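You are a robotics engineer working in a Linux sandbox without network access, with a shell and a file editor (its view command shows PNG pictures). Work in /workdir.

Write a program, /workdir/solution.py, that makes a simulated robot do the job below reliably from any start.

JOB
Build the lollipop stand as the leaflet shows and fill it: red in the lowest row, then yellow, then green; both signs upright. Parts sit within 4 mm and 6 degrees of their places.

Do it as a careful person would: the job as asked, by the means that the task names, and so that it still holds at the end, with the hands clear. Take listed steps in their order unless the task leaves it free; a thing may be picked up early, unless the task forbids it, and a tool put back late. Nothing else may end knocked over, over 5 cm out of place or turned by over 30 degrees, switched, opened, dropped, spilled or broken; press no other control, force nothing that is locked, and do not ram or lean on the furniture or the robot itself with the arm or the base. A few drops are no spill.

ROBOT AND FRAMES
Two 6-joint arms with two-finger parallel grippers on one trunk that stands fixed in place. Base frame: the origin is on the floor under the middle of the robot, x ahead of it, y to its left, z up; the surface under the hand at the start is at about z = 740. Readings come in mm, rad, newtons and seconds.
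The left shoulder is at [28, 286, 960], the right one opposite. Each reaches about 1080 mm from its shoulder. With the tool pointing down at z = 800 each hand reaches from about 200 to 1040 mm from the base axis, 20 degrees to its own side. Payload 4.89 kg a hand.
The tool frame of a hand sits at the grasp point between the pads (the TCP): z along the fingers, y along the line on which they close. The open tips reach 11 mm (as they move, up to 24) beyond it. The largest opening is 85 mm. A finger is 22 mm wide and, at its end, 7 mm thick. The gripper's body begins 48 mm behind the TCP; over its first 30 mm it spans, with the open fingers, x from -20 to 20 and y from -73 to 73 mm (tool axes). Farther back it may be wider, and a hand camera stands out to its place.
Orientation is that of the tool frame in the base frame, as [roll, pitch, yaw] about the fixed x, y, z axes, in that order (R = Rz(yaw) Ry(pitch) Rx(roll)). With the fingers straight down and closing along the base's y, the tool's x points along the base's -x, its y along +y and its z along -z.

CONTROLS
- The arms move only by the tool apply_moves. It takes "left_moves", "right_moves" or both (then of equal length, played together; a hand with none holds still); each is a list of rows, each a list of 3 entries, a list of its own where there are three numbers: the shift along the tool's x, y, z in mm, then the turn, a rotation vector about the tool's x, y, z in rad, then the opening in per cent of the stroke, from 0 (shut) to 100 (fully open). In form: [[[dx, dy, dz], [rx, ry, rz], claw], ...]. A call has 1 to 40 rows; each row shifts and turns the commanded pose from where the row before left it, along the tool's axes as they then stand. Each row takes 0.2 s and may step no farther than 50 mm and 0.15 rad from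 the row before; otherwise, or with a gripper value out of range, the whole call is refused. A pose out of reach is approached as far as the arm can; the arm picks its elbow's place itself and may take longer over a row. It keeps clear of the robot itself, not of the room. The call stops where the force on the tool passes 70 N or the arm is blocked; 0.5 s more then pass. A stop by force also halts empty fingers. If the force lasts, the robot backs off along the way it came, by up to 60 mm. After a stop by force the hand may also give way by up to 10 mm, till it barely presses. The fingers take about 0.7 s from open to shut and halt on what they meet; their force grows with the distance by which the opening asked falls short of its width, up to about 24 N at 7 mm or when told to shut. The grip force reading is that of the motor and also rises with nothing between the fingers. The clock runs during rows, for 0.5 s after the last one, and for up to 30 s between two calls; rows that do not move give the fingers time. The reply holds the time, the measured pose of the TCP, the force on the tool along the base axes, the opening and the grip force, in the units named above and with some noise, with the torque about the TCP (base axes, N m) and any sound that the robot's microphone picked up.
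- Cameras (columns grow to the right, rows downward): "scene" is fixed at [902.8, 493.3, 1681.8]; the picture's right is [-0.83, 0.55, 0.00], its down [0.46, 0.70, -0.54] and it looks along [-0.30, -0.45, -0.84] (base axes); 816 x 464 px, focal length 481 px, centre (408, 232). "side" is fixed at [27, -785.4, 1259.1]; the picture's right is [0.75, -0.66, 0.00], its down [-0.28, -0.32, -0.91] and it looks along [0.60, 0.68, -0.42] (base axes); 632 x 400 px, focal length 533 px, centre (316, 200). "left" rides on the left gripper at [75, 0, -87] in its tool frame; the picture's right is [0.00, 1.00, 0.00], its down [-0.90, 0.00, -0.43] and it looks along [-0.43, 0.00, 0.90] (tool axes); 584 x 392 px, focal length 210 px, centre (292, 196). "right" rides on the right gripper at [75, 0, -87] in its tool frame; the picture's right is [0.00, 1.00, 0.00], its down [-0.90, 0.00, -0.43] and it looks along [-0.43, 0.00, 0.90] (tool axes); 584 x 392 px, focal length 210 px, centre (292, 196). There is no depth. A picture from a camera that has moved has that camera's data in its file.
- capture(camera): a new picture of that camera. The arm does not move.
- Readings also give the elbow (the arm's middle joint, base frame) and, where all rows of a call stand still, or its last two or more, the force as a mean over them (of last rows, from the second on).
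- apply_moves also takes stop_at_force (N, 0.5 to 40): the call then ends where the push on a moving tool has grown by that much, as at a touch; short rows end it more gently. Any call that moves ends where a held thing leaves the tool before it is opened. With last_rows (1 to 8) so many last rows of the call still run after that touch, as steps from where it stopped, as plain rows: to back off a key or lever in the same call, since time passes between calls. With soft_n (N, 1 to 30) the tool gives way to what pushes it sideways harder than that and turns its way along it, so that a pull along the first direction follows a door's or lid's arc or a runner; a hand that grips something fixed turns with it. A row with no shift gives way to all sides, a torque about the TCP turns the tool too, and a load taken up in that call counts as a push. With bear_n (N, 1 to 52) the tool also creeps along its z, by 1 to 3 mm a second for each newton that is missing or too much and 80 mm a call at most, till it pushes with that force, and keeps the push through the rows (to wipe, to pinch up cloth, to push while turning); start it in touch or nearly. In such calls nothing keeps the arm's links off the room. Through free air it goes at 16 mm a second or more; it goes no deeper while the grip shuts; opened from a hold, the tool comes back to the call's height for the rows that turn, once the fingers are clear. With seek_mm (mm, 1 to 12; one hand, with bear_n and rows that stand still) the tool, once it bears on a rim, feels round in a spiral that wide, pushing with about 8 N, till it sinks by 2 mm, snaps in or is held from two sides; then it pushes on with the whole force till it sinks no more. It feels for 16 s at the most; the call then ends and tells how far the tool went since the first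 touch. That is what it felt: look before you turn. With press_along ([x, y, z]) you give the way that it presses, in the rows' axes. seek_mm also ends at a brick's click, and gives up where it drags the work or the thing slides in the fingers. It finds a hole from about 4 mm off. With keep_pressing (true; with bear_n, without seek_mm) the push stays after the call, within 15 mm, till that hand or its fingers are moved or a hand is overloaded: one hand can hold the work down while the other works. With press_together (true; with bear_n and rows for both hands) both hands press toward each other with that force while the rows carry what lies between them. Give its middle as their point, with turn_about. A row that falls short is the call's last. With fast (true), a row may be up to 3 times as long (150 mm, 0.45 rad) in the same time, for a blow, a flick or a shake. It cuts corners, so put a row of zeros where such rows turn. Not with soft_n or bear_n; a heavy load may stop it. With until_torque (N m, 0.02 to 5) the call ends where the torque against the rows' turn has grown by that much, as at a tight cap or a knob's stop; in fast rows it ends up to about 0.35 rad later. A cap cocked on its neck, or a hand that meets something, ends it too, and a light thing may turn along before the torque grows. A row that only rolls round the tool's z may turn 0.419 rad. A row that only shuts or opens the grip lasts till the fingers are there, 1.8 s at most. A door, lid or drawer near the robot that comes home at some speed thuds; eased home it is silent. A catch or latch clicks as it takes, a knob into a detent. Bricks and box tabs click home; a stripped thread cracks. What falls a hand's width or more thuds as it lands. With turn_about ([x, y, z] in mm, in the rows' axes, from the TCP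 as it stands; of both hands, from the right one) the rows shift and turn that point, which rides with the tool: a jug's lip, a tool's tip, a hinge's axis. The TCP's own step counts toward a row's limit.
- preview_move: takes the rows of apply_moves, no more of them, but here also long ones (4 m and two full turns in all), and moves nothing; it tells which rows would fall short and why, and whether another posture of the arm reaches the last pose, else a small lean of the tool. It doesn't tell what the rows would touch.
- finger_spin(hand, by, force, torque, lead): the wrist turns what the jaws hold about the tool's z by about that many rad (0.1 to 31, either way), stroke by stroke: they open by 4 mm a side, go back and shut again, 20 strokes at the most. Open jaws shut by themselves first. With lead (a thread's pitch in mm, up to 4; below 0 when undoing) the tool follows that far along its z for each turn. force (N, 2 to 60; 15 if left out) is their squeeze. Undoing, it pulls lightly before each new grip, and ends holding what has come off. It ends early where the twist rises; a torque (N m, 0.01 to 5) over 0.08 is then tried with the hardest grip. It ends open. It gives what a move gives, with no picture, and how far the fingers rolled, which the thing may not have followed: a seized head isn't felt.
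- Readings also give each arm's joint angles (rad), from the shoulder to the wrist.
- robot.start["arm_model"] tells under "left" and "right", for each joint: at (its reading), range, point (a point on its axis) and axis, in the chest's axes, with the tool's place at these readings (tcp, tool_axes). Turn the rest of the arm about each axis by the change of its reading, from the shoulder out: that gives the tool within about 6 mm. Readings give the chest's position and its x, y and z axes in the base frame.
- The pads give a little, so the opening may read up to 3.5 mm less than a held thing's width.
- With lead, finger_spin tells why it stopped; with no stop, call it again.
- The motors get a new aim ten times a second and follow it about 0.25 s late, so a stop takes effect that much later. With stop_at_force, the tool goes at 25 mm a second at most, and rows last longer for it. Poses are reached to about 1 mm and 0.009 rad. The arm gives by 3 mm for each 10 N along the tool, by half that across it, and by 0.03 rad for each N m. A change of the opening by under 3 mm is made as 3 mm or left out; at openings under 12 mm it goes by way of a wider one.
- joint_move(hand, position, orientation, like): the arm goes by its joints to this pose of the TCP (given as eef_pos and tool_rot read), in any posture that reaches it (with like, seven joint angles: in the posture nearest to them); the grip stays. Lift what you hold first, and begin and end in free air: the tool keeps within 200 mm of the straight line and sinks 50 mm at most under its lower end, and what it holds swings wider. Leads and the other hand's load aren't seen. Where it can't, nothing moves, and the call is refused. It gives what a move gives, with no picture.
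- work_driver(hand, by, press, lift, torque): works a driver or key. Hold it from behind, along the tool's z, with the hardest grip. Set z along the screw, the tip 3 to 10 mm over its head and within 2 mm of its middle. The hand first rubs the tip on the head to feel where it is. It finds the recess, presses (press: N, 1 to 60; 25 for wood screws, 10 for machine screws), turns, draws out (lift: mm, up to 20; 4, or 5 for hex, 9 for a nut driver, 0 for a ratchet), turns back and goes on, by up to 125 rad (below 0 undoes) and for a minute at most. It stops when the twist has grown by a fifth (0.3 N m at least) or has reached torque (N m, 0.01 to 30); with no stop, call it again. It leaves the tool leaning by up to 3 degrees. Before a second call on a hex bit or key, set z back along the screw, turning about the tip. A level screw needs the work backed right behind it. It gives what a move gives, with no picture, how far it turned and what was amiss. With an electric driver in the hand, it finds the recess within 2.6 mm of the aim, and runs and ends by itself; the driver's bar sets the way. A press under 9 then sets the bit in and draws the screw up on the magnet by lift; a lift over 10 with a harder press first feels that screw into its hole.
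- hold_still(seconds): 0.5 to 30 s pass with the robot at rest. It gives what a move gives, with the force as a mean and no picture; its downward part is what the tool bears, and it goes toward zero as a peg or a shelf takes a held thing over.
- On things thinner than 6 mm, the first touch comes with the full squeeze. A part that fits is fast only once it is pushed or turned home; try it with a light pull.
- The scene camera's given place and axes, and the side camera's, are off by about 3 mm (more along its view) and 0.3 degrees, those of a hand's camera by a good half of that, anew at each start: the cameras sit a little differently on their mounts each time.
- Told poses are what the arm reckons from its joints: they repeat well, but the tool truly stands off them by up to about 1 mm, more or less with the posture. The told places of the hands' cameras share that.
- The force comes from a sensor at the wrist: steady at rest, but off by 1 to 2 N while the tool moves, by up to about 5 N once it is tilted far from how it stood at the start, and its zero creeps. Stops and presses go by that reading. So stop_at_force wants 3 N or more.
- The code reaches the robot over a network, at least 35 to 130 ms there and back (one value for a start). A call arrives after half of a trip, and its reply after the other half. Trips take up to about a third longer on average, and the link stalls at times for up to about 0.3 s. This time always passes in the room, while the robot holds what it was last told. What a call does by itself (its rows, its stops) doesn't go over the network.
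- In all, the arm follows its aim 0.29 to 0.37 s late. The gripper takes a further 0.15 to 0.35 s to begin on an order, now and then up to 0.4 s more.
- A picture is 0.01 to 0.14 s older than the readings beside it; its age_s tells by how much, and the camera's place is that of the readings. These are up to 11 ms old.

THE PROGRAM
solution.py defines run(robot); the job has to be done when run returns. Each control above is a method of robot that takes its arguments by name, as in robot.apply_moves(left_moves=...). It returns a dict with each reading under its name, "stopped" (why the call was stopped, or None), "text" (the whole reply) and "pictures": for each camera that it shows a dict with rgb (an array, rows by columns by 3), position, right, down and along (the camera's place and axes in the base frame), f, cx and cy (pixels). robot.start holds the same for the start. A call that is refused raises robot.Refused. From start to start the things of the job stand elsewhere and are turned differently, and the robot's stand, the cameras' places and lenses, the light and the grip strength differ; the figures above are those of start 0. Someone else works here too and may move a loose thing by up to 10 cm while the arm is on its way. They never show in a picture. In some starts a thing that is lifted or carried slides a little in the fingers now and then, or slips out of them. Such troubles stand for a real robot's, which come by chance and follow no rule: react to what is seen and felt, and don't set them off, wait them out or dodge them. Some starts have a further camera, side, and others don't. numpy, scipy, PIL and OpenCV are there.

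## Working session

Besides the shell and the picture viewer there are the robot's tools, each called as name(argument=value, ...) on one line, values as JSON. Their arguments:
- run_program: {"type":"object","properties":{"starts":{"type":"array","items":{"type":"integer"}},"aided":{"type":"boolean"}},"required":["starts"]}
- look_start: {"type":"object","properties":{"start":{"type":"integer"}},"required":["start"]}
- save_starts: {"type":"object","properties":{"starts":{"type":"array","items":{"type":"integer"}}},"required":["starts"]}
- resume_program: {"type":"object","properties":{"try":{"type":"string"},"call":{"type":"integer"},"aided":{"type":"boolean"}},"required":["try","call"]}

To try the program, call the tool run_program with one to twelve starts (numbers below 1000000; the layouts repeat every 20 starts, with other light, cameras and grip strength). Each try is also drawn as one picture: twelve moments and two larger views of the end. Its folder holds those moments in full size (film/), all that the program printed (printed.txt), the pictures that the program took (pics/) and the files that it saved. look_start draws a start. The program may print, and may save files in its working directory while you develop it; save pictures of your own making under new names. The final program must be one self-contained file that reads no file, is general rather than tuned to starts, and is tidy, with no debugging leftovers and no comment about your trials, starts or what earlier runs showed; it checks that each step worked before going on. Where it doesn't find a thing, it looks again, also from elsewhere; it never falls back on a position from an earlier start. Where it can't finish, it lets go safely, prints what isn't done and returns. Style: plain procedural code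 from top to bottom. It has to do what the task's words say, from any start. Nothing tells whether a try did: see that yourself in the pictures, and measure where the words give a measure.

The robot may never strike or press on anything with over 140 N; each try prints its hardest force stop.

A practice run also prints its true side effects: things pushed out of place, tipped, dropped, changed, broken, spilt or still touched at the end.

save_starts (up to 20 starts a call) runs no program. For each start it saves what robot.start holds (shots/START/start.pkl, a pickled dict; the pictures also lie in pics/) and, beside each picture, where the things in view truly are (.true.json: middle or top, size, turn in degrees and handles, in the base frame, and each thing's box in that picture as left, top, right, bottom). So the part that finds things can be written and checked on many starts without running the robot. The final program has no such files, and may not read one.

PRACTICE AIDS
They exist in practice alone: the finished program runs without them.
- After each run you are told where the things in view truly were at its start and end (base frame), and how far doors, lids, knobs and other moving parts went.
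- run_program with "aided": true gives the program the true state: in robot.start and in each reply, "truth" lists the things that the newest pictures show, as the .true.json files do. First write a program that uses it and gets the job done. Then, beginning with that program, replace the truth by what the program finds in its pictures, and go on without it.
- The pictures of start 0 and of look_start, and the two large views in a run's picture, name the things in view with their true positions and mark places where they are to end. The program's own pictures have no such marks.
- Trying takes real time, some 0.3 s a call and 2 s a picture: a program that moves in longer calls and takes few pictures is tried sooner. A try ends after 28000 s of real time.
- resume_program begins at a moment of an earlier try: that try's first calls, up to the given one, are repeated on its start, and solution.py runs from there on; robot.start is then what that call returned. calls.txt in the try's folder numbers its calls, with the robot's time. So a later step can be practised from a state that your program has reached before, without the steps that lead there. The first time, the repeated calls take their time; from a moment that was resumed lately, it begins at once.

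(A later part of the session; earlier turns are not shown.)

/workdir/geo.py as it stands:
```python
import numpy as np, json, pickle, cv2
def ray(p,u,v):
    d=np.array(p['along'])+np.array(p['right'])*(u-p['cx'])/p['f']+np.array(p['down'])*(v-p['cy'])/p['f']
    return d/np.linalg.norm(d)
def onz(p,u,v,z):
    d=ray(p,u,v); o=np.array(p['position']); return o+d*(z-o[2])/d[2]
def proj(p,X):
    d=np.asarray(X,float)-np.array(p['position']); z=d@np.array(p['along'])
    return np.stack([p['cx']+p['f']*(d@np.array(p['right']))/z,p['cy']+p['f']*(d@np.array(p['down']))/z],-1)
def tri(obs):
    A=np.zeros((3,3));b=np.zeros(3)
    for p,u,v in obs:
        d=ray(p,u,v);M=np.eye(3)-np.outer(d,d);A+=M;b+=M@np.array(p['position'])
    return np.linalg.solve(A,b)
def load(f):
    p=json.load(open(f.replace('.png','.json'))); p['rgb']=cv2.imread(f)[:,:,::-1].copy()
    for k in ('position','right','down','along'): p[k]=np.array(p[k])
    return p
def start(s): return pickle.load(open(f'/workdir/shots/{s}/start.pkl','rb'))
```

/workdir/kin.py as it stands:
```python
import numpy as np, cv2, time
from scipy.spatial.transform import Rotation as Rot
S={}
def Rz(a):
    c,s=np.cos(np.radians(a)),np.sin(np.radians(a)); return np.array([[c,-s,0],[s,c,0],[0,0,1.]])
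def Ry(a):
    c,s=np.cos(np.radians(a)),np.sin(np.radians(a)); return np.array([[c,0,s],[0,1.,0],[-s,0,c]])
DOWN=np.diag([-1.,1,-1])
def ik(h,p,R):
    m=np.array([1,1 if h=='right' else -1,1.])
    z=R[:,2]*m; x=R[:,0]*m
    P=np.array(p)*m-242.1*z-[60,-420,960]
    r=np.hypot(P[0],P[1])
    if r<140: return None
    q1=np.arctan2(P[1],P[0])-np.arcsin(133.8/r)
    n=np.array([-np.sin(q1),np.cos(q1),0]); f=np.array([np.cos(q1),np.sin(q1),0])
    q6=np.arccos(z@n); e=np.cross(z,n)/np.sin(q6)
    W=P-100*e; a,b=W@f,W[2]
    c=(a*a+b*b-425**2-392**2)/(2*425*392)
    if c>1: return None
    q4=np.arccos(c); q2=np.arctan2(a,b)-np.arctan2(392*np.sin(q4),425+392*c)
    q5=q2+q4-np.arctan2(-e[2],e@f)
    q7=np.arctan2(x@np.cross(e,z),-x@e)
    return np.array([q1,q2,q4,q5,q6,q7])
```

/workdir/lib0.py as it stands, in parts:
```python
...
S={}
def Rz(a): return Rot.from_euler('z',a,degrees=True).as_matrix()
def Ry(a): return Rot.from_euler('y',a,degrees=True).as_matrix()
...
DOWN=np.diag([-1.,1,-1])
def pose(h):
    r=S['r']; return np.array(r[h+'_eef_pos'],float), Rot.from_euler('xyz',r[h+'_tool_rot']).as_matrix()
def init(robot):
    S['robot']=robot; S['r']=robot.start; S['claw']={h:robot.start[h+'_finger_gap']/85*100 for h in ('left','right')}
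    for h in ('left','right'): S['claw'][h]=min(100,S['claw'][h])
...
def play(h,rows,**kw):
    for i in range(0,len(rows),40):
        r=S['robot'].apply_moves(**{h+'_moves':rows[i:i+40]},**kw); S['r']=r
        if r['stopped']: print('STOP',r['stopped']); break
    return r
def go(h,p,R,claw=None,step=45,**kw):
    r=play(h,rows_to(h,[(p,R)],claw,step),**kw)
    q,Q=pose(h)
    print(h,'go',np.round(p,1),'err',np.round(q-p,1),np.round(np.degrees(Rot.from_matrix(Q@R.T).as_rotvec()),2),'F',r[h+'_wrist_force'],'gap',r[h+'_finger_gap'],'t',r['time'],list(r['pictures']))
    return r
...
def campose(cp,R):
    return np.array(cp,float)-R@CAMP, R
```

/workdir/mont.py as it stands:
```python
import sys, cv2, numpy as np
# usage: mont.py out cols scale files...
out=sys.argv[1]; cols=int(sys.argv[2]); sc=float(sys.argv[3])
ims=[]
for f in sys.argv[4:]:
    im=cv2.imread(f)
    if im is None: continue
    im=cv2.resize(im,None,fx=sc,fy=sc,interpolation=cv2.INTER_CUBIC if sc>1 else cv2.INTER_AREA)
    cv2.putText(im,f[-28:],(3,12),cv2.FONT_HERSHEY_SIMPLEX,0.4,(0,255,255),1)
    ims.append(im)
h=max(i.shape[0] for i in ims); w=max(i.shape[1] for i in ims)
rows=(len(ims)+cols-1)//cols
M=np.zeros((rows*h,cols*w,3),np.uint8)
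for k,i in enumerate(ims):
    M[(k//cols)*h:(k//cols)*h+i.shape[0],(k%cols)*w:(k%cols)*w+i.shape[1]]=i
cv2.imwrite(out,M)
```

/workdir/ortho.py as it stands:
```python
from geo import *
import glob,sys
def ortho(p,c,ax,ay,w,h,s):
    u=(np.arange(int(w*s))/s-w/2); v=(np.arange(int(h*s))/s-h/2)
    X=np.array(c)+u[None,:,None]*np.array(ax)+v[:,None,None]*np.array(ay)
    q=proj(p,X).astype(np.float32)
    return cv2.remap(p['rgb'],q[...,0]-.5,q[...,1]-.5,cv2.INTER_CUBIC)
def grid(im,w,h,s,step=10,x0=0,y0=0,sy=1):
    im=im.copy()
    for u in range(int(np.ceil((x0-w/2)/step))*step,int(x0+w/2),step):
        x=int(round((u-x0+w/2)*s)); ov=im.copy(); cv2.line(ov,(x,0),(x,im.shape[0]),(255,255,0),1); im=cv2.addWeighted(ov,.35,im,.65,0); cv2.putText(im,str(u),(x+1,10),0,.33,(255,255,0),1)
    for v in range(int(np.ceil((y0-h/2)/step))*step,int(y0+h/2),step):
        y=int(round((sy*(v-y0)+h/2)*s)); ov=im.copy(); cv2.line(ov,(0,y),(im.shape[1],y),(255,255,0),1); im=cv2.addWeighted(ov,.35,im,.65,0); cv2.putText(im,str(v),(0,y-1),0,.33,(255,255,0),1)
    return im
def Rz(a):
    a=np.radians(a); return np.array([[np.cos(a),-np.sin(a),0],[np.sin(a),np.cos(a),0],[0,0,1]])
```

run_program(starts=[10,11,12,13,14,15,16,17,18,19])

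```text
start 10: the program ran to its end; ended at 8 s after 10 calls; force stops 0; side effects: none; picture: runs/006_start10/film.png
truly, at the start (base frame, mm): stand base middle [406.0, -45.0, 749.0], turned 103.0 degrees; stepped cheek middle [757.0, 238.0, 826.0], turned -90.0 degrees; stepped cheek middle [711.0, 239.0, 826.0], turned -90.0 degrees; price plate middle [710.0, 114.0, 767.0], turned -90.0 degrees; pink sign middle [800.0, 198.0, 793.0], turned -90.0 degrees; white rail middle [418.0, 240.0, 752.0], turned -99.0 degrees; strawberry lollipop middle [687.0, -4.0, 748.0], turned -44.0 degrees; strawberry lollipop middle [723.0, -92.0, 748.0], turned -97.0 degrees; strawberry lollipop middle [391.0, -256.0, 748.0], turned -130.0 degrees; strawberry lollipop middle [778.0, -333.0, 748.0], turned -28.0 degrees; white rail middle [554.0, 272.0, 752.0], turned -99.0 degrees; lemon lollipop middle [704.0, -442.0, 748.0], turned -47.0 degrees; lemon lollipop middle [667.0, -179.0, 748.0], turned 127.0 degrees; lemon lollipop middle [770.0, -281.0, 748.0], turned -12.0 degrees; lemon lollipop middle [428.0, -347.0, 748.0], turned 98.0 degrees; white rail middle [643.0, 174.0, 752.0], turned -88.0 degrees
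truly, at the end (base frame, mm): stand base middle [406.0, -45.0, 749.0], turned 103.0 degrees; stepped cheek middle [757.0, 238.0, 826.0], turned -90.0 degrees; stepped cheek middle [711.0, 239.0, 826.0], turned -90.0 degrees; price plate middle [710.0, 114.0, 767.0], turned -90.0 degrees; pink sign middle [800.0, 198.0, 793.0], turned -90.0 degrees; white rail middle [418.0, 240.0, 752.0], turned -99.0 degrees; strawberry lollipop middle [687.0, -4.0, 748.0], turned -44.0 degrees; strawberry lollipop middle [723.0, -92.0, 748.0], turned -97.0 degrees; strawberry lollipop middle [391.0, -256.0, 748.0], turned -130.0 degrees; strawberry lollipop middle [778.0, -333.0, 748.0], turned -28.0 degrees; white rail middle [554.0, 272.0, 752.0], turned -99.0 degrees; lemon lollipop middle [704.0, -442.0, 748.0], turned -47.0 degrees; lemon lollipop middle [667.0, -179.0, 748.0], turned 127.0 degrees; lemon lollipop middle [770.0, -281.0, 748.0], turned -12.0 degrees; lemon lollipop middle [428.0, -347.0, 748.0], turned 98.0 degrees; white rail middle [643.0, 174.0, 752.0], turned -88.0 degrees

start 11: the program ran to its end; ended at 9 s after 10 calls; force stops 0; side effects: none; picture: runs/006_start11/film.png
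truly, at the start (base frame, mm): stand base middle [659.0, 58.0, 749.0], turned -92.0 degrees; stepped cheek middle [771.0, 406.0, 826.0], turned -92.0 degrees; stepped cheek middle [725.0, 407.0, 826.0], turned -92.0 degrees; price plate middle [721.0, 282.0, 767.0], turned -92.0 degrees; pink sign middle [814.0, 364.0, 793.0], turned -92.0 degrees; white rail middle [562.0, 319.0, 752.0], turned -89.0 degrees; strawberry lollipop middle [570.0, -298.0, 748.0], turned -26.0 degrees; strawberry lollipop middle [469.0, -105.0, 748.0], turned -146.0 degrees; strawberry lollipop middle [839.0, 37.0, 748.0], turned -159.0 degrees; strawberry lollipop middle [504.0, -370.0, 748.0], turned -159.0 degrees; white rail middle [630.0, 358.0, 752.0], turned -89.0 degrees; lemon lollipop middle [814.0, -253.0, 748.0], turned -161.0 degrees; lemon lollipop middle [810.0, -174.0, 748.0], turned -102.0 degrees; lemon lollipop middle [858.0, -403.0, 748.0], turned 179.0 degrees; lemon lollipop middle [426.0, -222.0, 748.0], turned -35.0 degrees; white rail middle [430.0, 165.0, 752.0], turned 77.0 degrees
truly, at the end (base frame, mm): stand base middle [659.0, 58.0, 749.0], turned -92.0 degrees; stepped cheek middle [771.0, 406.0, 826.0], turned -92.0 degrees; stepped cheek middle [725.0, 407.0, 826.0], turned -92.0 degrees; price plate middle [721.0, 282.0, 767.0], turned -92.0 degrees; pink sign middle [814.0, 364.0, 793.0], turned -92.0 degrees; white rail middle [562.0, 319.0, 752.0], turned -89.0 degrees; strawberry lollipop middle [570.0, -298.0, 748.0], turned -26.0 degrees; strawberry lollipop middle [469.0, -105.0, 748.0], turned -146.0 degrees; strawberry lollipop middle [839.0, 37.0, 748.0], turned -159.0 degrees; strawberry lollipop middle [504.0, -370.0, 748.0],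 turned -159.0 degrees; white rail middle [630.0, 358.0, 752.0], turned -89.0 degrees; lemon lollipop middle [814.0, -253.0, 748.0], turned -161.0 degrees; lemon lollipop middle [810.0, -174.0, 748.0], turned -102.0 degrees; lemon lollipop middle [858.0, -403.0, 748.0], turned 179.0 degrees; lemon lollipop middle [426.0, -222.0, 748.0], turned -35.0 degrees; white rail middle [430.0, 165.0, 752.0], turned 77.0 degrees

start 12: the program ran to its end; ended at 8 s after 10 calls; force stops 0; side effects: none; picture: runs/006_start12/film.png
truly, at the start (base frame, mm): stand base middle [671.0, -80.0, 749.0], turned -179.0 degrees; stepped cheek middle [808.0, 235.0, 826.0], turned -88.0 degrees; stepped cheek middle [762.0, 233.0, 826.0], turned -88.0 degrees; price plate middle [767.0, 108.0, 767.0], turned -88.0 degrees; pink sign middle [854.0, 196.0, 793.0], turned -88.0 degrees; white rail middle [468.0, 130.0, 752.0], turned -80.0 degrees; strawberry lollipop middle [387.0, -154.0, 748.0], turned 178.0 degrees; strawberry lollipop middle [461.0, -38.0, 748.0], turned 98.0 degrees; strawberry lollipop middle [772.0, -344.0, 748.0], turned 170.0 degrees; strawberry lollipop middle [736.0, -350.0, 748.0], turned -176.0 degrees; white rail middle [544.0, 157.0, 752.0], turned -84.0 degrees; lemon lollipop middle [448.0, -346.0, 748.0], turned -78.0 degrees; lemon lollipop middle [705.0, -263.0, 748.0], turned -179.0 degrees; lemon lollipop middle [580.0, -577.0, 748.0], turned -159.0 degrees; lemon lollipop middle [753.0, -481.0, 748.0], turned -15.0 degrees; white rail middle [693.0, 168.0, 752.0], turned -87.0 degrees
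truly, at the end (base frame, mm): stand base middle [671.0, -80.0, 749.0], turned -179.0 degrees; stepped cheek middle [808.0, 235.0, 826.0], turned -88.0 degrees; stepped cheek middle [762.0, 233.0, 826.0], turned -88.0 degrees; price plate middle [767.0, 108.0, 767.0], turned -88.0 degrees; pink sign middle [854.0, 196.0, 793.0], turned -88.0 degrees; white rail middle [468.0, 130.0, 752.0], turned -80.0 degrees; strawberry lollipop middle [387.0, -154.0, 748.0], turned 178.0 degrees; strawberry lollipop middle [461.0, -38.0, 748.0], turned 98.0 degrees; strawberry lollipop middle [772.0, -344.0, 748.0], turned 170.0 degrees; strawberry lollipop middle [736.0, -350.0, 748.0], turned -176.0 degrees; white rail middle [544.0, 157.0, 752.0], turned -84.0 degrees; lemon lollipop middle [448.0, -346.0, 748.0], turned -78.0 degrees; lemon lollipop middle [705.0, -263.0, 748.0], turned -179.0 degrees; lemon lollipop middle [580.0, -577.0, 748.0], turned -159.0 degrees; lemon lollipop middle [753.0, -481.0, 748.0], turned -15.0 degrees; white rail middle [693.0, 168.0, 752.0], turned -87.0 degrees

start 13: the program ran to its end; ended at 9 s after 10 calls; force stops 0; side effects: none; picture: runs/006_start13/film.png
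truly, at the start (base frame, mm): stand base middle [670.0, -33.0, 749.0], turned -114.0 degrees; stepped cheek middle [761.0, 313.0, 826.0], turned -94.0 degrees; stepped cheek middle [715.0, 316.0, 826.0], turned -94.0 degrees; price plate middle [706.0, 192.0, 767.0], turned -94.0 degrees; pink sign middle [802.0, 270.0, 793.0], turned -94.0 degrees; white rail middle [437.0, 279.0, 752.0], turned -124.0 degrees; strawberry lollipop middle [739.0, -366.0, 748.0], turned -137.0 degrees; strawberry lollipop middle [410.0, 51.0, 748.0], turned 24.0 degrees; strawberry lollipop middle [778.0, -400.0, 748.0], turned -151.0 degrees; strawberry lollipop middle [701.0, -255.0, 748.0], turned 18.0 degrees; white rail middle [572.0, 279.0, 752.0], turned -85.0 degrees; lemon lollipop middle [455.0, -193.0, 748.0], turned 30.0 degrees; lemon lollipop middle [774.0, -242.0, 748.0], turned -50.0 degrees; lemon lollipop middle [707.0, -437.0, 748.0], turned -13.0 degrees; lemon lollipop middle [408.0, -344.0, 748.0], turned 24.0 degrees; white rail middle [653.0, 278.0, 752.0], turned -91.0 degrees
truly, at the end (base frame, mm): stand base middle [670.0, -33.0, 749.0], turned -114.0 degrees; stepped cheek middle [761.0, 313.0, 826.0], turned -94.0 degrees; stepped cheek middle [715.0, 316.0, 826.0], turned -94.0 degrees; price plate middle [706.0, 192.0, 767.0], turned -94.0 degrees; pink sign middle [802.0, 270.0, 793.0], turned -94.0 degrees; white rail middle [437.0, 279.0, 752.0], turned -124.0 degrees; strawberry lollipop middle [739.0, -366.0, 748.0], turned -137.0 degrees; strawberry lollipop middle [410.0, 51.0, 748.0], turned 24.0 degrees; strawberry lollipop middle [778.0, -400.0, 748.0], turned -151.0 degrees; strawberry lollipop middle [701.0, -255.0, 748.0], turned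 18.0 degrees; white rail middle [572.0, 279.0, 752.0], turned -85.0 degrees; lemon lollipop middle [455.0, -193.0, 748.0], turned 30.0 degrees; lemon lollipop middle [774.0, -242.0, 748.0], turned -50.0 degrees; lemon lollipop middle [707.0, -437.0, 748.0], turned -13.0 degrees; lemon lollipop middle [408.0, -344.0, 748.0], turned 24.0 degrees; white rail middle [653.0, 278.0, 752.0], turned -91.0 degrees

start 14: the program ran to its end; ended at 8 s after 10 calls; force stops 0; side effects: none; picture: runs/006_start14/film.png
truly, at the start (base frame, mm): stand base middle [600.0, -15.0, 749.0], turned -90.0 degrees; stepped cheek middle [746.0, 366.0, 826.0], turned -78.0 degrees; stepped cheek middle [701.0, 356.0, 826.0], turned -78.0 degrees; price plate middle [728.0, 234.0, 767.0], turned -78.0 degrees; pink sign middle [798.0, 336.0, 793.0], turned -78.0 degrees; white rail middle [345.0, 135.0, 752.0], turned -102.0 degrees; strawberry lollipop middle [664.0, -161.0, 748.0], turned -66.0 degrees; strawberry lollipop middle [436.0, -70.0, 748.0], turned -99.0 degrees; strawberry lollipop middle [423.0, -330.0, 748.0], turned -23.0 degrees; strawberry lollipop middle [720.0, -455.0, 748.0], turned 180.0 degrees; white rail middle [535.0, 268.0, 752.0], turned -70.0 degrees; lemon lollipop middle [761.0, -110.0, 748.0], turned 58.0 degrees; lemon lollipop middle [758.0, -157.0, 748.0], turned 61.0 degrees; lemon lollipop middle [590.0, -168.0, 748.0], turned -70.0 degrees; lemon lollipop middle [762.0, -311.0, 748.0], turned -145.0 degrees; white rail middle [625.0, 292.0, 752.0], turned -86.0 degrees
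truly, at the end (base frame, mm): stand base middle [600.0, -15.0, 749.0], turned -90.0 degrees; stepped cheek middle [746.0, 366.0, 826.0], turned -78.0 degrees; stepped cheek middle [701.0, 356.0, 826.0], turned -78.0 degrees; price plate middle [728.0, 234.0, 767.0], turned -78.0 degrees; pink sign middle [798.0, 336.0, 793.0], turned -78.0 degrees; white rail middle [345.0, 135.0, 752.0], turned -102.0 degrees; strawberry lollipop middle [664.0, -161.0, 748.0], turned -66.0 degrees; strawberry lollipop middle [436.0, -70.0, 748.0], turned -99.0 degrees; strawberry lollipop middle [423.0, -330.0, 748.0], turned -23.0 degrees; strawberry lollipop middle [720.0, -455.0, 748.0], turned 180.0 degrees; white rail middle [535.0, 268.0, 752.0], turned -70.0 degrees; lemon lollipop middle [761.0, -110.0, 748.0], turned 58.0 degrees; lemon lollipop middle [758.0, -157.0, 748.0], turned 61.0 degrees; lemon lollipop middle [590.0, -168.0, 748.0], turned -70.0 degrees; lemon lollipop middle [762.0, -311.0, 748.0], turned -145.0 degrees; white rail middle [625.0, 292.0, 752.0], turned -86.0 degrees

start 15: the program ran to its end; ended at 9 s after 10 calls; force stops 0; side effects: none; picture: runs/006_start15/film.png
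truly, at the start (base frame, mm): stand base middle [598.0, -117.0, 749.0], turned -89.0 degrees; stepped cheek middle [769.0, 224.0, 826.0], turned -105.0 degrees; stepped cheek middle [724.0, 235.0, 826.0], turned -105.0 degrees; price plate middle [693.0, 114.0, 767.0], turned -105.0 degrees; pink sign middle [801.0, 174.0, 793.0], turned -105.0 degrees; white rail middle [378.0, 64.0, 752.0], turned 177.0 degrees; strawberry lollipop middle [804.0, -529.0, 748.0], turned -33.0 degrees; strawberry lollipop middle [443.0, -130.0, 748.0], turned -10.0 degrees; strawberry lollipop middle [748.0, -328.0, 748.0], turned 34.0 degrees; strawberry lollipop middle [457.0, -478.0, 748.0], turned 172.0 degrees; white rail middle [369.0, 216.0, 752.0], turned -75.0 degrees; lemon lollipop middle [519.0, -326.0, 748.0], turned -165.0 degrees; lemon lollipop middle [400.0, -519.0, 748.0], turned -178.0 degrees; lemon lollipop middle [770.0, -145.0, 748.0], turned -119.0 degrees; lemon lollipop middle [432.0, -350.0, 748.0], turned 153.0 degrees; white rail middle [571.0, 213.0, 752.0], turned -119.0 degrees
truly, at the end (base frame, mm): stand base middle [598.0, -117.0, 749.0], turned -89.0 degrees; stepped cheek middle [769.0, 224.0, 826.0], turned -105.0 degrees; stepped cheek middle [724.0, 235.0, 826.0], turned -105.0 degrees; price plate middle [693.0, 114.0, 767.0], turned -105.0 degrees; pink sign middle [801.0, 174.0, 793.0], turned -105.0 degrees; white rail middle [378.0, 64.0, 752.0], turned 177.0 degrees; strawberry lollipop middle [804.0, -529.0, 748.0], turned -33.0 degrees; strawberry lollipop middle [443.0, -130.0, 748.0], turned -10.0 degrees; strawberry lollipop middle [748.0, -328.0, 748.0], turned 34.0 degrees; strawberry lollipop middle [457.0, -478.0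, 748.0], turned 172.0 degrees; white rail middle [369.0, 216.0, 752.0], turned -75.0 degrees; lemon lollipop middle [519.0, -326.0, 748.0], turned -165.0 degrees; lemon lollipop middle [400.0, -519.0, 748.0], turned -178.0 degrees; lemon lollipop middle [770.0, -145.0, 748.0], turned -119.0 degrees; lemon lollipop middle [432.0, -350.0, 748.0], turned 153.0 degrees; white rail middle [571.0, 213.0, 752.0], turned -119.0 degrees

start 16: the program ran to its end; ended at 8 s after 10 calls; force stops 0; side effects: none; picture: runs/006_start16/film.png
truly, at the start (base frame, mm): stand base middle [576.0, -16.0, 749.0], turned -95.0 degrees; stepped cheek middle [804.0, 307.0, 826.0], turned -71.0 degrees; stepped cheek middle [761.0, 291.0, 826.0], turned -71.0 degrees; price plate middle [803.0, 174.0, 767.0], turned -71.0 degrees; pink sign middle [859.0, 284.0, 793.0], turned -71.0 degrees; white rail middle [536.0, 301.0, 752.0], turned -87.0 degrees; strawberry lollipop middle [447.0, -302.0, 748.0], turned -90.0 degrees; strawberry lollipop middle [614.0, -404.0, 764.0], turned 38.0 degrees; strawberry lollipop middle [610.0, -480.0, 748.0], turned 170.0 degrees; strawberry lollipop middle [751.0, -309.0, 748.0], turned 173.0 degrees; white rail middle [638.0, 263.0, 752.0], turned 112.0 degrees; lemon lollipop middle [761.0, -121.0, 748.0], turned -165.0 degrees; lemon lollipop middle [386.0, -210.0, 748.0], turned -2.0 degrees; lemon lollipop middle [525.0, -371.0, 748.0], turned -178.0 degrees; lemon lollipop middle [761.0, -10.0, 748.0], turned -122.0 degrees; white rail middle [369.0, 179.0, 752.0], turned -87.0 degrees
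truly, at the end (base frame, mm): stand base middle [576.0, -16.0, 749.0], turned -95.0 degrees; stepped cheek middle [804.0, 307.0, 826.0], turned -71.0 degrees; stepped cheek middle [761.0, 291.0, 826.0], turned -71.0 degrees; price plate middle [803.0, 174.0, 767.0], turned -71.0 degrees; pink sign middle [859.0, 284.0, 793.0], turned -71.0 degrees; white rail middle [536.0, 301.0, 752.0], turned -87.0 degrees; strawberry lollipop middle [447.0, -302.0, 748.0], turned -90.0 degrees; strawberry lollipop middle [614.0, -404.0, 764.0], turned 38.0 degrees; strawberry lollipop middle [610.0, -480.0, 748.0], turned 170.0 degrees; strawberry lollipop middle [751.0, -309.0, 748.0], turned 173.0 degrees; white rail middle [638.0, 263.0, 752.0], turned 112.0 degrees; lemon lollipop middle [761.0, -121.0, 748.0], turned -165.0 degrees; lemon lollipop middle [386.0, -210.0, 748.0], turned -2.0 degrees; lemon lollipop middle [525.0, -371.0, 748.0], turned -178.0 degrees; lemon lollipop middle [761.0, -10.0, 748.0], turned -122.0 degrees; white rail middle [369.0, 179.0, 752.0], turned -87.0 degrees

start 17: the program ran to its end; ended at 9 s after 10 calls; force stops 0; side effects: none; picture: runs/006_start17/film.png
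truly, at the start (base frame, mm): stand base middle [650.0, 29.0, 749.0], turned 176.0 degrees; stepped cheek middle [749.0, 361.0, 826.0], turned -95.0 degrees; stepped cheek middle [703.0, 365.0, 826.0], turned -95.0 degrees; price plate middle [692.0, 241.0, 767.0], turned -95.0 degrees; pink sign middle [789.0, 317.0, 793.0], turned -95.0 degrees; white rail middle [536.0, 334.0, 752.0], turned -102.0 degrees; strawberry lollipop middle [444.0, -109.0, 748.0], turned 121.0 degrees; strawberry lollipop middle [656.0, -464.0, 748.0], turned -42.0 degrees; strawberry lollipop middle [516.0, -261.0, 748.0], turned -1.0 degrees; strawberry lollipop middle [685.0, -269.0, 790.0], turned -109.0 degrees; white rail middle [322.0, 70.0, 752.0], turned 113.0 degrees; lemon lollipop middle [713.0, -186.0, 748.0], turned -155.0 degrees; lemon lollipop middle [780.0, -148.0, 748.0], turned -15.0 degrees; lemon lollipop middle [624.0, -434.0, 748.0], turned -117.0 degrees; lemon lollipop middle [754.0, -278.0, 748.0], turned 115.0 degrees; white rail middle [634.0, 300.0, 752.0], turned -86.0 degrees
truly, at the end (base frame, mm): stand base middle [650.0, 29.0, 749.0], turned 176.0 degrees; stepped cheek middle [749.0, 361.0, 826.0], turned -95.0 degrees; stepped cheek middle [703.0, 365.0, 826.0], turned -95.0 degrees; price plate middle [692.0, 241.0, 767.0], turned -95.0 degrees; pink sign middle [789.0, 317.0, 793.0], turned -95.0 degrees; white rail middle [536.0, 334.0, 752.0], turned -102.0 degrees; strawberry lollipop middle [444.0, -109.0, 748.0], turned 121.0 degrees; strawberry lollipop middle [656.0, -464.0, 748.0], turned -42.0 degrees; strawberry lollipop middle [516.0, -261.0, 748.0], turned -1.0 degrees; strawberry lollipop middle [685.0, -269.0, 790.0],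 turned -109.0 degrees; white rail middle [322.0, 70.0, 752.0], turned 113.0 degrees; lemon lollipop middle [713.0, -186.0, 748.0], turned -155.0 degrees; lemon lollipop middle [780.0, -148.0, 748.0], turned -15.0 degrees; lemon lollipop middle [624.0, -434.0, 748.0], turned -117.0 degrees; lemon lollipop middle [754.0, -278.0, 748.0], turned 115.0 degrees; white rail middle [634.0, 300.0, 752.0], turned -86.0 degrees

start 18: the program ran to its end; ended at 9 s after 10 calls; force stops 0; side effects: none; picture: runs/006_start18/film.png
truly, at the start (base frame, mm): stand base middle [600.0, -65.0, 749.0], turned -90.0 degrees; stepped cheek middle [727.0, 292.0, 826.0], turned -90.0 degrees; stepped cheek middle [681.0, 292.0, 826.0], turned -90.0 degrees; price plate middle [681.0, 167.0, 767.0], turned -90.0 degrees; pink sign middle [771.0, 252.0, 793.0], turned -90.0 degrees; white rail middle [550.0, 290.0, 752.0], turned 91.0 degrees; strawberry lollipop middle [687.0, -450.0, 748.0], turned -77.0 degrees; strawberry lollipop middle [774.0, -338.0, 748.0], turned 17.0 degrees; strawberry lollipop middle [711.0, -331.0, 748.0], turned 21.0 degrees; strawberry lollipop middle [464.0, -409.0, 748.0], turned 41.0 degrees; white rail middle [387.0, -2.0, 752.0], turned -129.0 degrees; lemon lollipop middle [762.0, -239.0, 748.0], turned -68.0 degrees; lemon lollipop middle [774.0, -158.0, 748.0], turned -98.0 degrees; lemon lollipop middle [556.0, -226.0, 748.0], turned -75.0 degrees; lemon lollipop middle [401.0, -264.0, 748.0], turned 124.0 degrees; white rail middle [632.0, 276.0, 752.0], turned 91.0 degrees
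truly, at the end (base frame, mm): stand base middle [600.0, -65.0, 749.0], turned -90.0 degrees; stepped cheek middle [727.0, 292.0, 826.0], turned -90.0 degrees; stepped cheek middle [681.0, 292.0, 826.0], turned -90.0 degrees; price plate middle [681.0, 167.0, 767.0], turned -90.0 degrees; pink sign middle [771.0, 252.0, 793.0], turned -90.0 degrees; white rail middle [550.0, 290.0, 752.0], turned 91.0 degrees; strawberry lollipop middle [687.0, -450.0, 748.0], turned -77.0 degrees; strawberry lollipop middle [774.0, -338.0, 748.0], turned 17.0 degrees; strawberry lollipop middle [711.0, -331.0, 748.0], turned 21.0 degrees; strawberry lollipop middle [464.0, -409.0, 748.0], turned 41.0 degrees; white rail middle [387.0, -2.0, 752.0], turned -129.0 degrees; lemon lollipop middle [762.0, -239.0, 748.0], turned -68.0 degrees; lemon lollipop middle [774.0, -158.0, 748.0], turned -98.0 degrees; lemon lollipop middle [556.0, -226.0, 748.0], turned -75.0 degrees; lemon lollipop middle [401.0, -264.0, 748.0], turned 124.0 degrees; white rail middle [632.0, 276.0, 752.0], turned 91.0 degrees

start 19: the program ran to its end; ended at 8 s after 10 calls; force stops 0; side effects: none; picture: runs/006_start19/film.png
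truly, at the start (base frame, mm): stand base middle [589.0, 110.0, 749.0], turned -179.0 degrees; stepped cheek middle [812.0, 430.0, 826.0], turned -86.0 degrees; stepped cheek middle [766.0, 427.0, 826.0], turned -86.0 degrees; price plate middle [775.0, 302.0, 767.0], turned -86.0 degrees; pink sign middle [859.0, 394.0, 793.0], turned -86.0 degrees; white rail middle [371.0, 322.0, 752.0], turned 90.0 degrees; strawberry lollipop middle [470.0, -341.0, 748.0], turned -61.0 degrees; strawberry lollipop middle [780.0, -30.0, 748.0], turned 19.0 degrees; strawberry lollipop middle [535.0, -342.0, 748.0], turned 99.0 degrees; strawberry lollipop middle [362.0, -180.0, 748.0], turned -39.0 degrees; white rail middle [469.0, 361.0, 752.0], turned -94.0 degrees; lemon lollipop middle [785.0, -334.0, 748.0], turned -75.0 degrees; lemon lollipop middle [626.0, -48.0, 748.0], turned 107.0 degrees; lemon lollipop middle [449.0, -92.0, 748.0], turned -152.0 degrees; lemon lollipop middle [507.0, -49.0, 748.0], turned 129.0 degrees; white rail middle [576.0, 407.0, 752.0], turned -96.0 degrees
truly, at the end (base frame, mm): stand base middle [589.0, 110.0, 749.0], turned -179.0 degrees; stepped cheek middle [812.0, 430.0, 826.0], turned -86.0 degrees; stepped cheek middle [766.0, 427.0, 826.0], turned -86.0 degrees; price plate middle [775.0, 302.0, 767.0], turned -86.0 degrees; pink sign middle [859.0, 394.0, 793.0], turned -86.0 degrees; white rail middle [371.0, 322.0, 752.0], turned 90.0 degrees; strawberry lollipop middle [470.0, -341.0, 748.0], turned -61.0 degrees; strawberry lollipop middle [780.0, -30.0, 748.0], turned 19.0 degrees; strawberry lollipop middle [535.0, -342.0, 748.0], turned 99.0 degrees; strawberry lollipop middle [362.0, -180.0, 748.0], turned -39.0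 degrees; white rail middle [469.0, 361.0, 752.0], turned -94.0 degrees; lemon lollipop middle [785.0, -334.0, 748.0], turned -75.0 degrees; lemon lollipop middle [626.0, -48.0, 748.0], turned 107.0 degrees; lemon lollipop middle [449.0, -92.0, 748.0], turned -152.0 degrees; lemon lollipop middle [507.0, -49.0, 748.0], turned 129.0 degrees; white rail middle [576.0, 407.0, 752.0], turned -96.0 degrees
```

```bash
cd /workdir
python3 - <<'E'
from ortho import *
ims=[]
for s in range(20):
    D=glob.glob(f'runs/00[56]_start{s}/pics')[0]
    fs=sorted(glob.glob(D+'/*right.png'))[1:]
    P=[load(f) for f in fs]
    c=[640,-220,750]
    o=[ortho(p,c,[0,1,0],[1,0,0],860,700,0.57) for p in P]
    im=o[0].copy(); H,W=im.shape[:2]
    k=int((680-290)*.57); j=int((650-250)*.57)
    im[k:,:j]=o[1][k:,:j]; im[k:,j:]=o[2][k:,j:]; im[:k,j:]=o[3][:k,j:]
    cv2.putText(im,str(s),(3,15),0,.6,(255,255,0),2); ims.append(im)
cv2.imwrite('v/a.png',np.vstack([np.hstack(ims[i:i+4]) for i in range(0,20,4)])[:,:,::-1])
E
```

```text
(no output)
```

View /workdir/v/a.png

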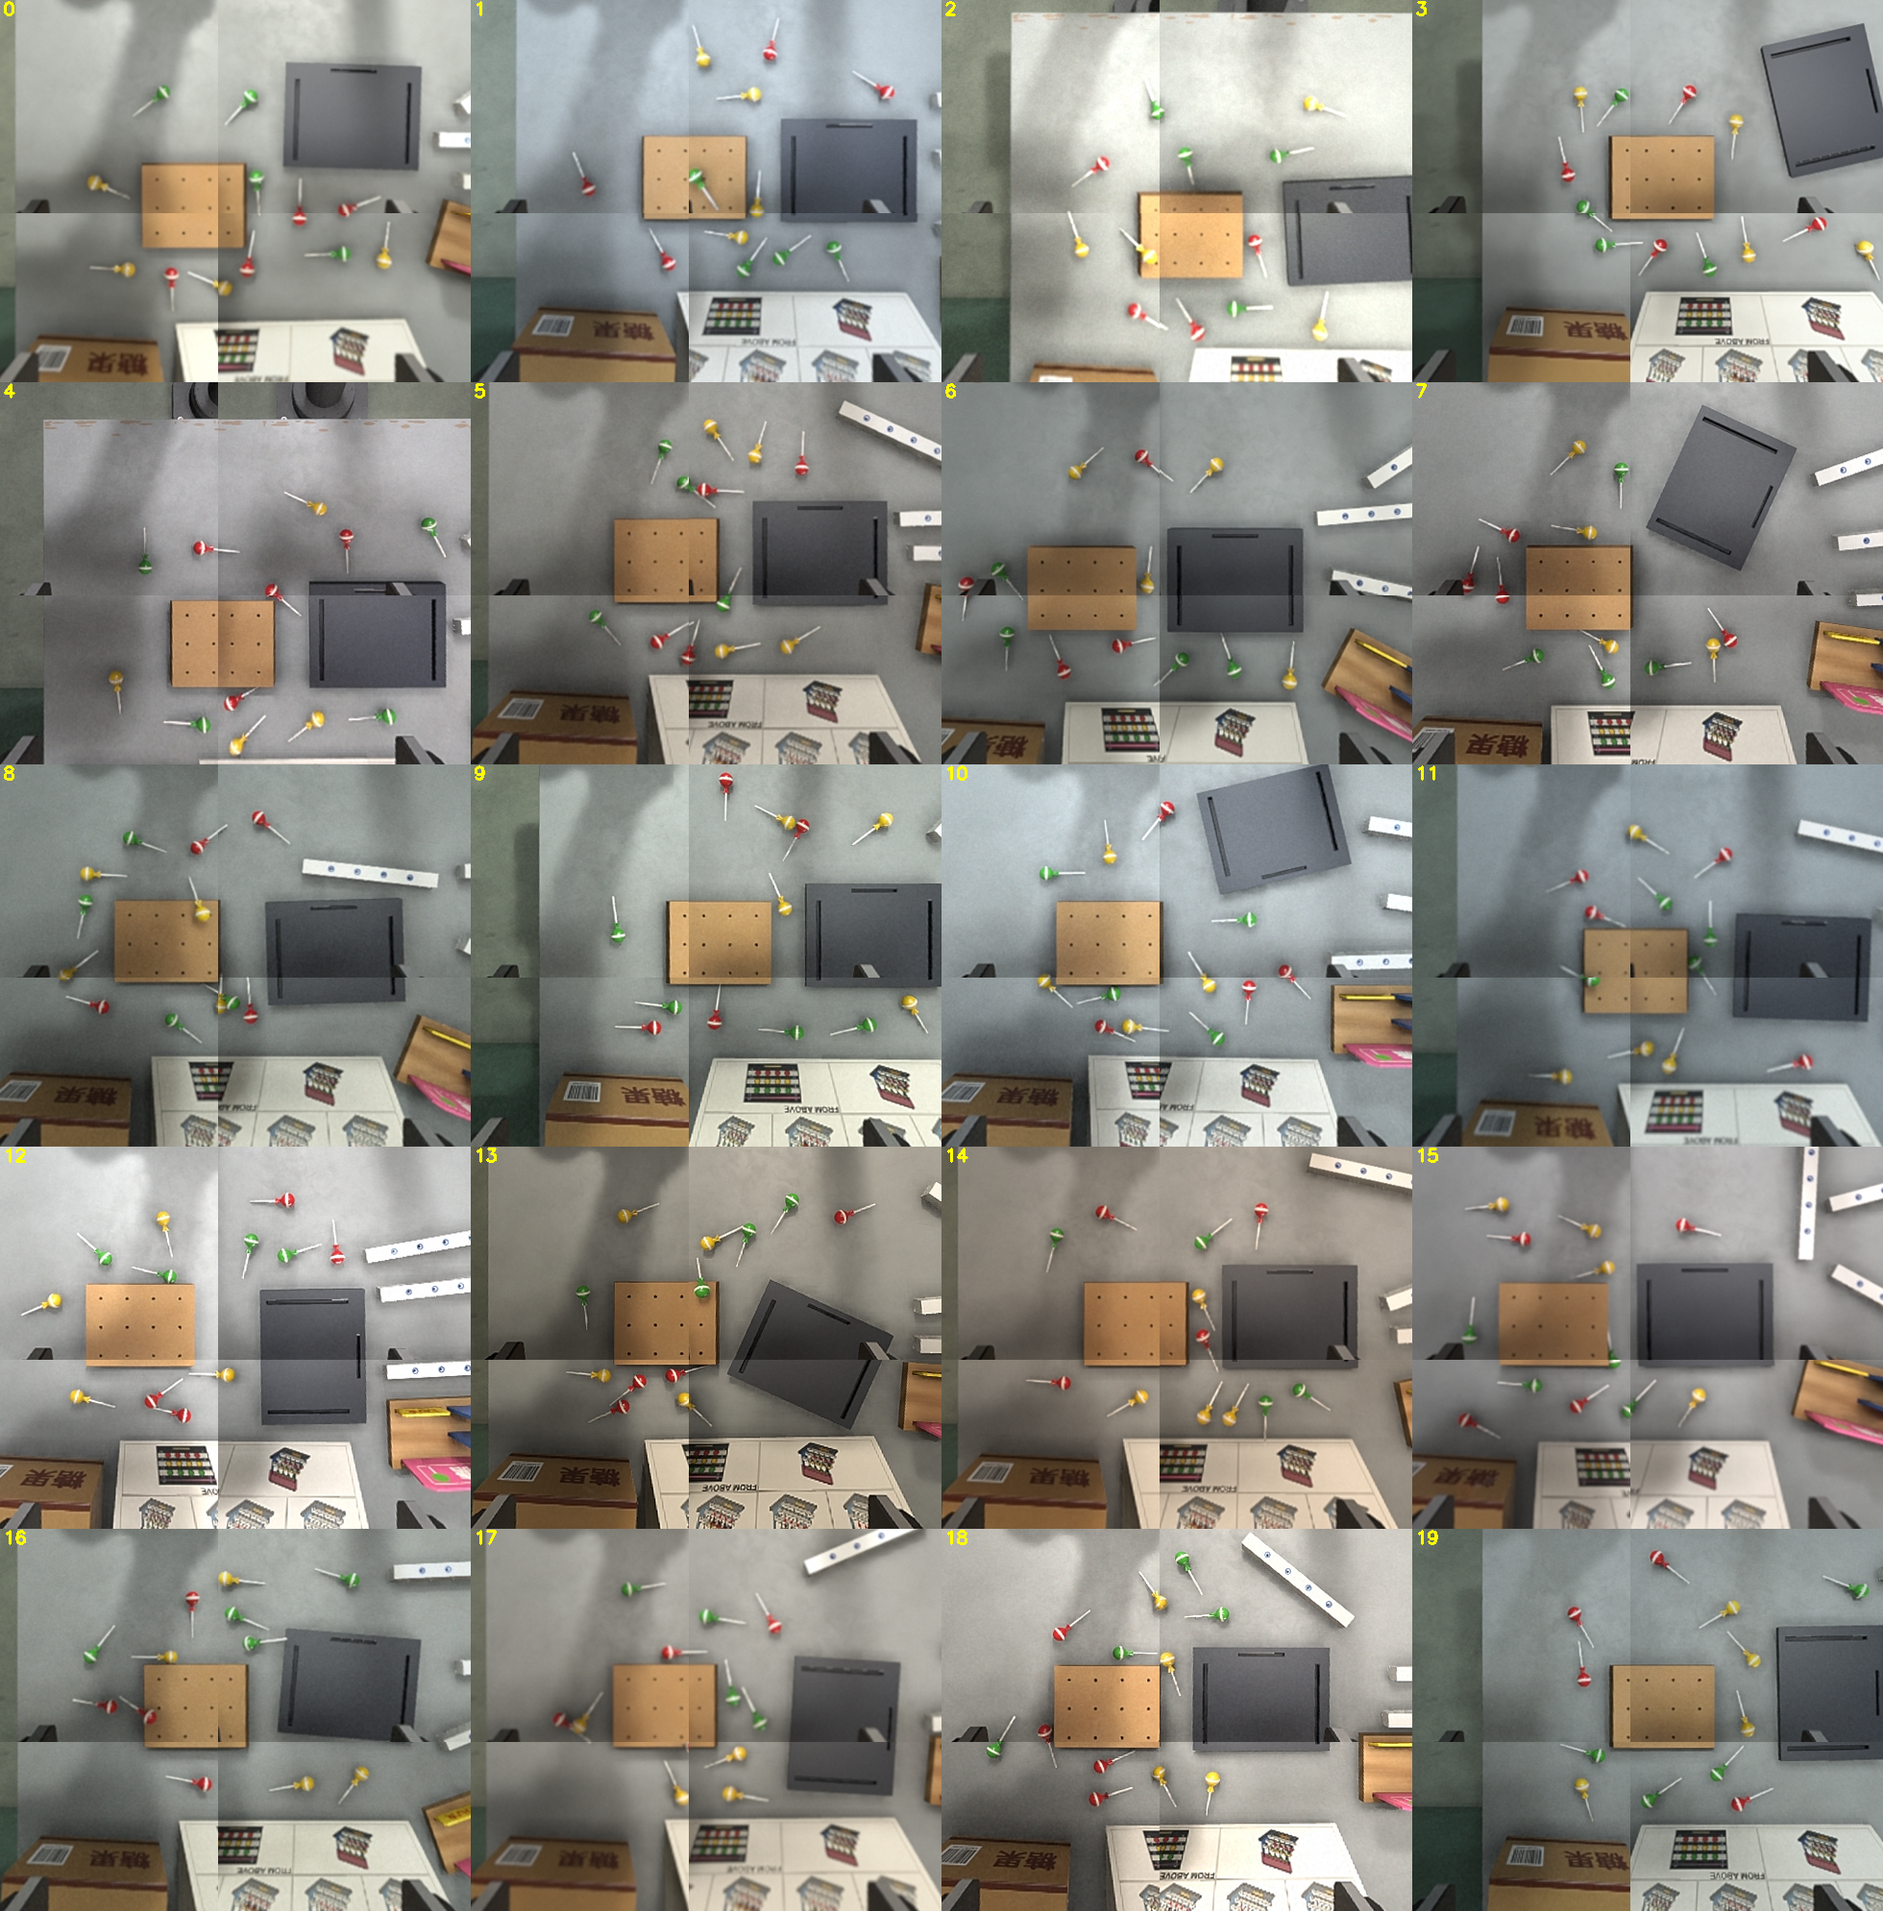

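```bash
cd /workdir
cat > exp.py <<'E'
def look(h,target,d,az,el,off=15):
    v=Rz(az)@np.array([np.cos(np.radians(el)),0,-np.sin(np.radians(el))])
    R=Rz(az)@Ry(-(90-el-25.4+off))@DOWN
    go(h,*campose(np.array(target)-v*d,R))
def grip(h,mm):
    S['claw'][h]=mm/85*100
    r=play(h,[[[0,0,0],[0,0,0],mm/85*100]]); print('grip',mm,r[h+'_finger_gap'],r[h+'_grasp_force'],r['time']); return r
def tr(r,near):
    for t in r['truth']:
        if np.hypot(*(np.array(t['centre'])-near)[:2])<70 and 'lolli' in t['name']: print('   truth',t['centre'],t['yaw'],t['tilt'])
def cap(c,near=None):
    r=S['robot'].capture(camera=c)
    if near is not None: tr(r,near)
def run(robot):
    init(robot)
    h='right'
    c=np.array([687.7,-101,753]); R=Ry(40)@DOWN; b=np.array([-3,0,16.])
    go('left',[560,250,1000],DOWN)
    look('left',c+[20,0,40],260,-90,30,20)
    go(h,c-R@b+[0,0,120],R,claw=40/85*100); cap(h)
    go(h,c-R@b+[0,0,25],R); cap(h); cap('left')
    go(h,c-R@b,R,stop_at_force=4); cap(h,c)
    grip(h,0); cap(h,c); cap('left')
    go(h,c-R@b+[0,0,60],R); cap(h,c); cap('left')
    go(h,c-R@b+[0,0,0.5],R); grip(h,36); cap(h,c)
    robot.hold_still(seconds=3); cap(h,c)
    grip(h,0)
    go(h,c-R@b+[0,0,100],R)
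    R2=Ry(-41)@DOWN
    go(h,c-R2@b+[0,0,100],R2); cap(h,c); cap('left')
    hole=np.array([546,263,765])+Rz(-2)@[0,-69,0]
    go('left',[560,420,1000],pose('left')[1])
    look('left',hole+[0,0,30],230,-90,25,20)
    go(h,hole+[0,0,71+10]-R2@b,R2); cap(h,hole); cap('left')
    r=go(h,hole+[0,0,71-30]-R2@b,R2,stop_at_force=4); cap(h,hole); cap('left')
    grip(h,40); cap(h,hole); cap('left')
E
cat lib0.py exp.py > solution.py
```

```text
(no output)
```

run_program(starts=[0], aided=true)

```text
start 0: the program ran to its end; ended at 34 s after 36 calls; force stops 0; side effects: none; picture: runs/007_start0/film.png
truly, at the start (base frame, mm): stand base middle [503.0, -7.0, 749.0], turned -92.0 degrees; stepped cheek middle [766.0, 316.0, 826.0], turned -107.0 degrees; stepped cheek middle [722.0, 329.0, 826.0], turned -107.0 degrees; price plate middle [686.0, 209.0, 767.0], turned -107.0 degrees; pink sign middle [797.0, 265.0, 793.0], turned -107.0 degrees; white rail middle [546.0, 263.0, 752.0], turned -92.0 degrees; strawberry lollipop middle [819.0, -335.0, 748.0], turned -89.0 degrees; strawberry lollipop middle [664.0, 8.0, 748.0], turned 20.0 degrees; strawberry lollipop middle [753.0, -193.0, 748.0], turned 80.0 degrees; strawberry lollipop middle [659.0, -101.0, 748.0], turned 90.0 degrees; white rail middle [618.0, 306.0, 752.0], turned -90.0 degrees; lemon lollipop middle [781.0, -445.0, 748.0], turned 177.0 degrees; lemon lollipop middle [736.0, 56.0, 748.0], turned 77.0 degrees; lemon lollipop middle [805.0, -265.0, 748.0], turned 162.0 degrees; lemon lollipop middle [636.0, -449.0, 748.0], turned -30.0 degrees; white rail middle [421.0, 286.0, 752.0], turned 125.0 degrees
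truly, at the end (base frame, mm): stand base middle [503.0, -7.0, 749.0], turned -92.0 degrees; stepped cheek middle [766.0, 316.0, 826.0], turned -107.0 degrees; stepped cheek middle [722.0, 329.0, 826.0], turned -107.0 degrees; price plate middle [686.0, 209.0, 767.0], turned -107.0 degrees; pink sign middle [797.0, 265.0, 793.0], turned -107.0 degrees; white rail middle [547.0, 265.0, 752.0], turned -92.0 degrees; strawberry lollipop middle [819.0, -335.0, 748.0], turned -89.0 degrees; strawberry lollipop middle [664.0, 8.0, 748.0], turned 20.0 degrees; strawberry lollipop middle [753.0, -193.0, 748.0], turned 80.0 degrees; strawberry lollipop middle [545.0, 194.0, 790.0], turned 104.0 degrees; white rail middle [618.0, 306.0, 752.0], turned -90.0 degrees; lemon lollipop middle [781.0, -445.0, 748.0], turned 177.0 degrees; lemon lollipop middle [736.0, 56.0, 748.0], turned 77.0 degrees; lemon lollipop middle [805.0, -265.0, 748.0], turned 162.0 degrees; lemon lollipop middle [636.0, -449.0, 748.0], turned -30.0 degrees; white rail middle [421.0, 286.0, 752.0], turned 125.0 degrees
left go [ 560  250 1000] err [-0.2  0.2  0.5] [-0.21 -0.    0.09] F [-0.2, -0.9, 0.4] gap 85.2 t 1.1 []
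left go [707.7   9.8 933.7] err [-0.6 -1.1 -1. ] [ 0.28 -0.12 -0.22] F [-1.0, -1.3, -1.0] gap 85.2 t 4.4 []
right go [ 695.7 -101.   887.2] err [0.5 0.3 0.3] [ 0.07 -0.18 -0.04] F [0.3, 2.5, -0.9] gap 40.0 t 6.6 []
right go [ 695.7 -101.   792.2] err [-0.8 -0.4  0.1] [ 0.07  0.11 -0.08] F [0.3, 2.5, -0.1] gap 40.0 t 7.9 []
right go [ 695.7 -101.   767.2] err [-0.3  0.4 -0.7] [ 0.07 -0.01 -0.08] F [0.1, 2.9, -0.6] gap 40.0 t 9.8 []
   truth [659.0, -101.0, 748.0] 90.0 81
grip 0 24.8 23.8 11.1
   truth [659.0, -100.0, 748.0] 90.0 81
right go [ 695.7 -101.   827.2] err [-0.1 -0.2  0. ] [0.03 0.11 0.  ] F [0.6, 3.3, -1.1] gap 24.8 t 12.3 []
   truth [659.0, -100.0, 808.0] 90.0 81
right go [ 695.7 -101.   767.7] err [ 0.1 -0.1 -0.1] [-0.25 -0.29 -0.06] F [0.8, 3.5, -0.7] gap 24.8 t 13.6 []
grip 36 36.5 0.0 15.1
   truth [660.0, -100.0, 748.0] 90.0 81
   truth [660.0, -100.0, 748.0] 90.0 81
grip 0 24.8 23.8 20.1
right go [ 695.7 -101.   867.2] err [ 0.6  0.2 -0.1] [0.02 0.11 0.01] F [0.2, 3.2, -0.5] gap 24.8 t 21.3 []
right go [ 674.9 -101.   863.1] err [ 0.1 -0.5 -0. ] [ 0.07 -0.02  0.38] F [-0.2, -1.6, -1.3] gap 24.8 t 24.5 []
   truth [689.0, -100.0, 824.0] 106.0 2
left go [ 560  420 1000] err [1.1 0.7 0.7] [ 0.06 -0.1   0.08] F [-1.8, -1.0, -1.4] gap 85.2 t 27.4 []
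left go [543.6 289.5 912.9] err [-1.5 -0.4 -0.1] [-0.22  0.45 -0.19] F [-1.5, -0.9, -1.3] gap 85.2 t 28.8 []
right go [530.8 194.  856.1] err [-0.2  0.4 -0. ] [0.07 0.32 0.15] F [-0.5, -1.8, -1.4] gap 24.8 t 31.1 []
   truth [544.0, 196.0, 817.0] 106.0 2
STOP stopped in row 1 (right hand): the force on the tool changed by as much as was asked; the commanded pose now lies on the row's line, as far along as the tool got
right go [530.8 194.  816.1] err [ 0.5  0.1 27.7] [-0.16 -0.02  0.19] F [0.1, -1.0, -0.6] gap 24.8 t 32.8 []
   truth [545.0, 195.0, 805.0] 106.0 2
grip 40 40.5 0.0 34.2
   truth [545.0, 194.0, 790.0] 104.0 4
```

```bash
cd /workdir; ls runs/007_start0/pics/*.png | grep -v /000_ | xargs -n1 basename | tr '\n' ' '; python3 - <<'E'
import glob,cv2,numpy as np
L=[f for f in sorted(glob.glob('runs/007_start0/pics/*left.png'))][1:]
R=[f for f in sorted(glob.glob('runs/007_start0/pics/*right.png'))][1:]
def c(f): return cv2.resize(cv2.imread(f)[40:340,142:442],None,fx=1.25,fy=1.25)
r1=[c(R[i]) for i in (1,3,7,8,9)]
r2=[c(L[i]) for i in (1,3,4,5,6)]
cv2.imwrite('v/a.png',np.vstack([np.hstack(r1),np.hstack(r2)]))
E
```

```text
005_right.png 007_right.png 008_left.png 010_right.png 012_right.png 013_left.png 016_right.png 017_left.png 020_right.png 023_right.png 028_right.png 029_left.png 034_right.png 035_left.png 037_right.png 038_left.png 040_right.png 041_left.png 
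```

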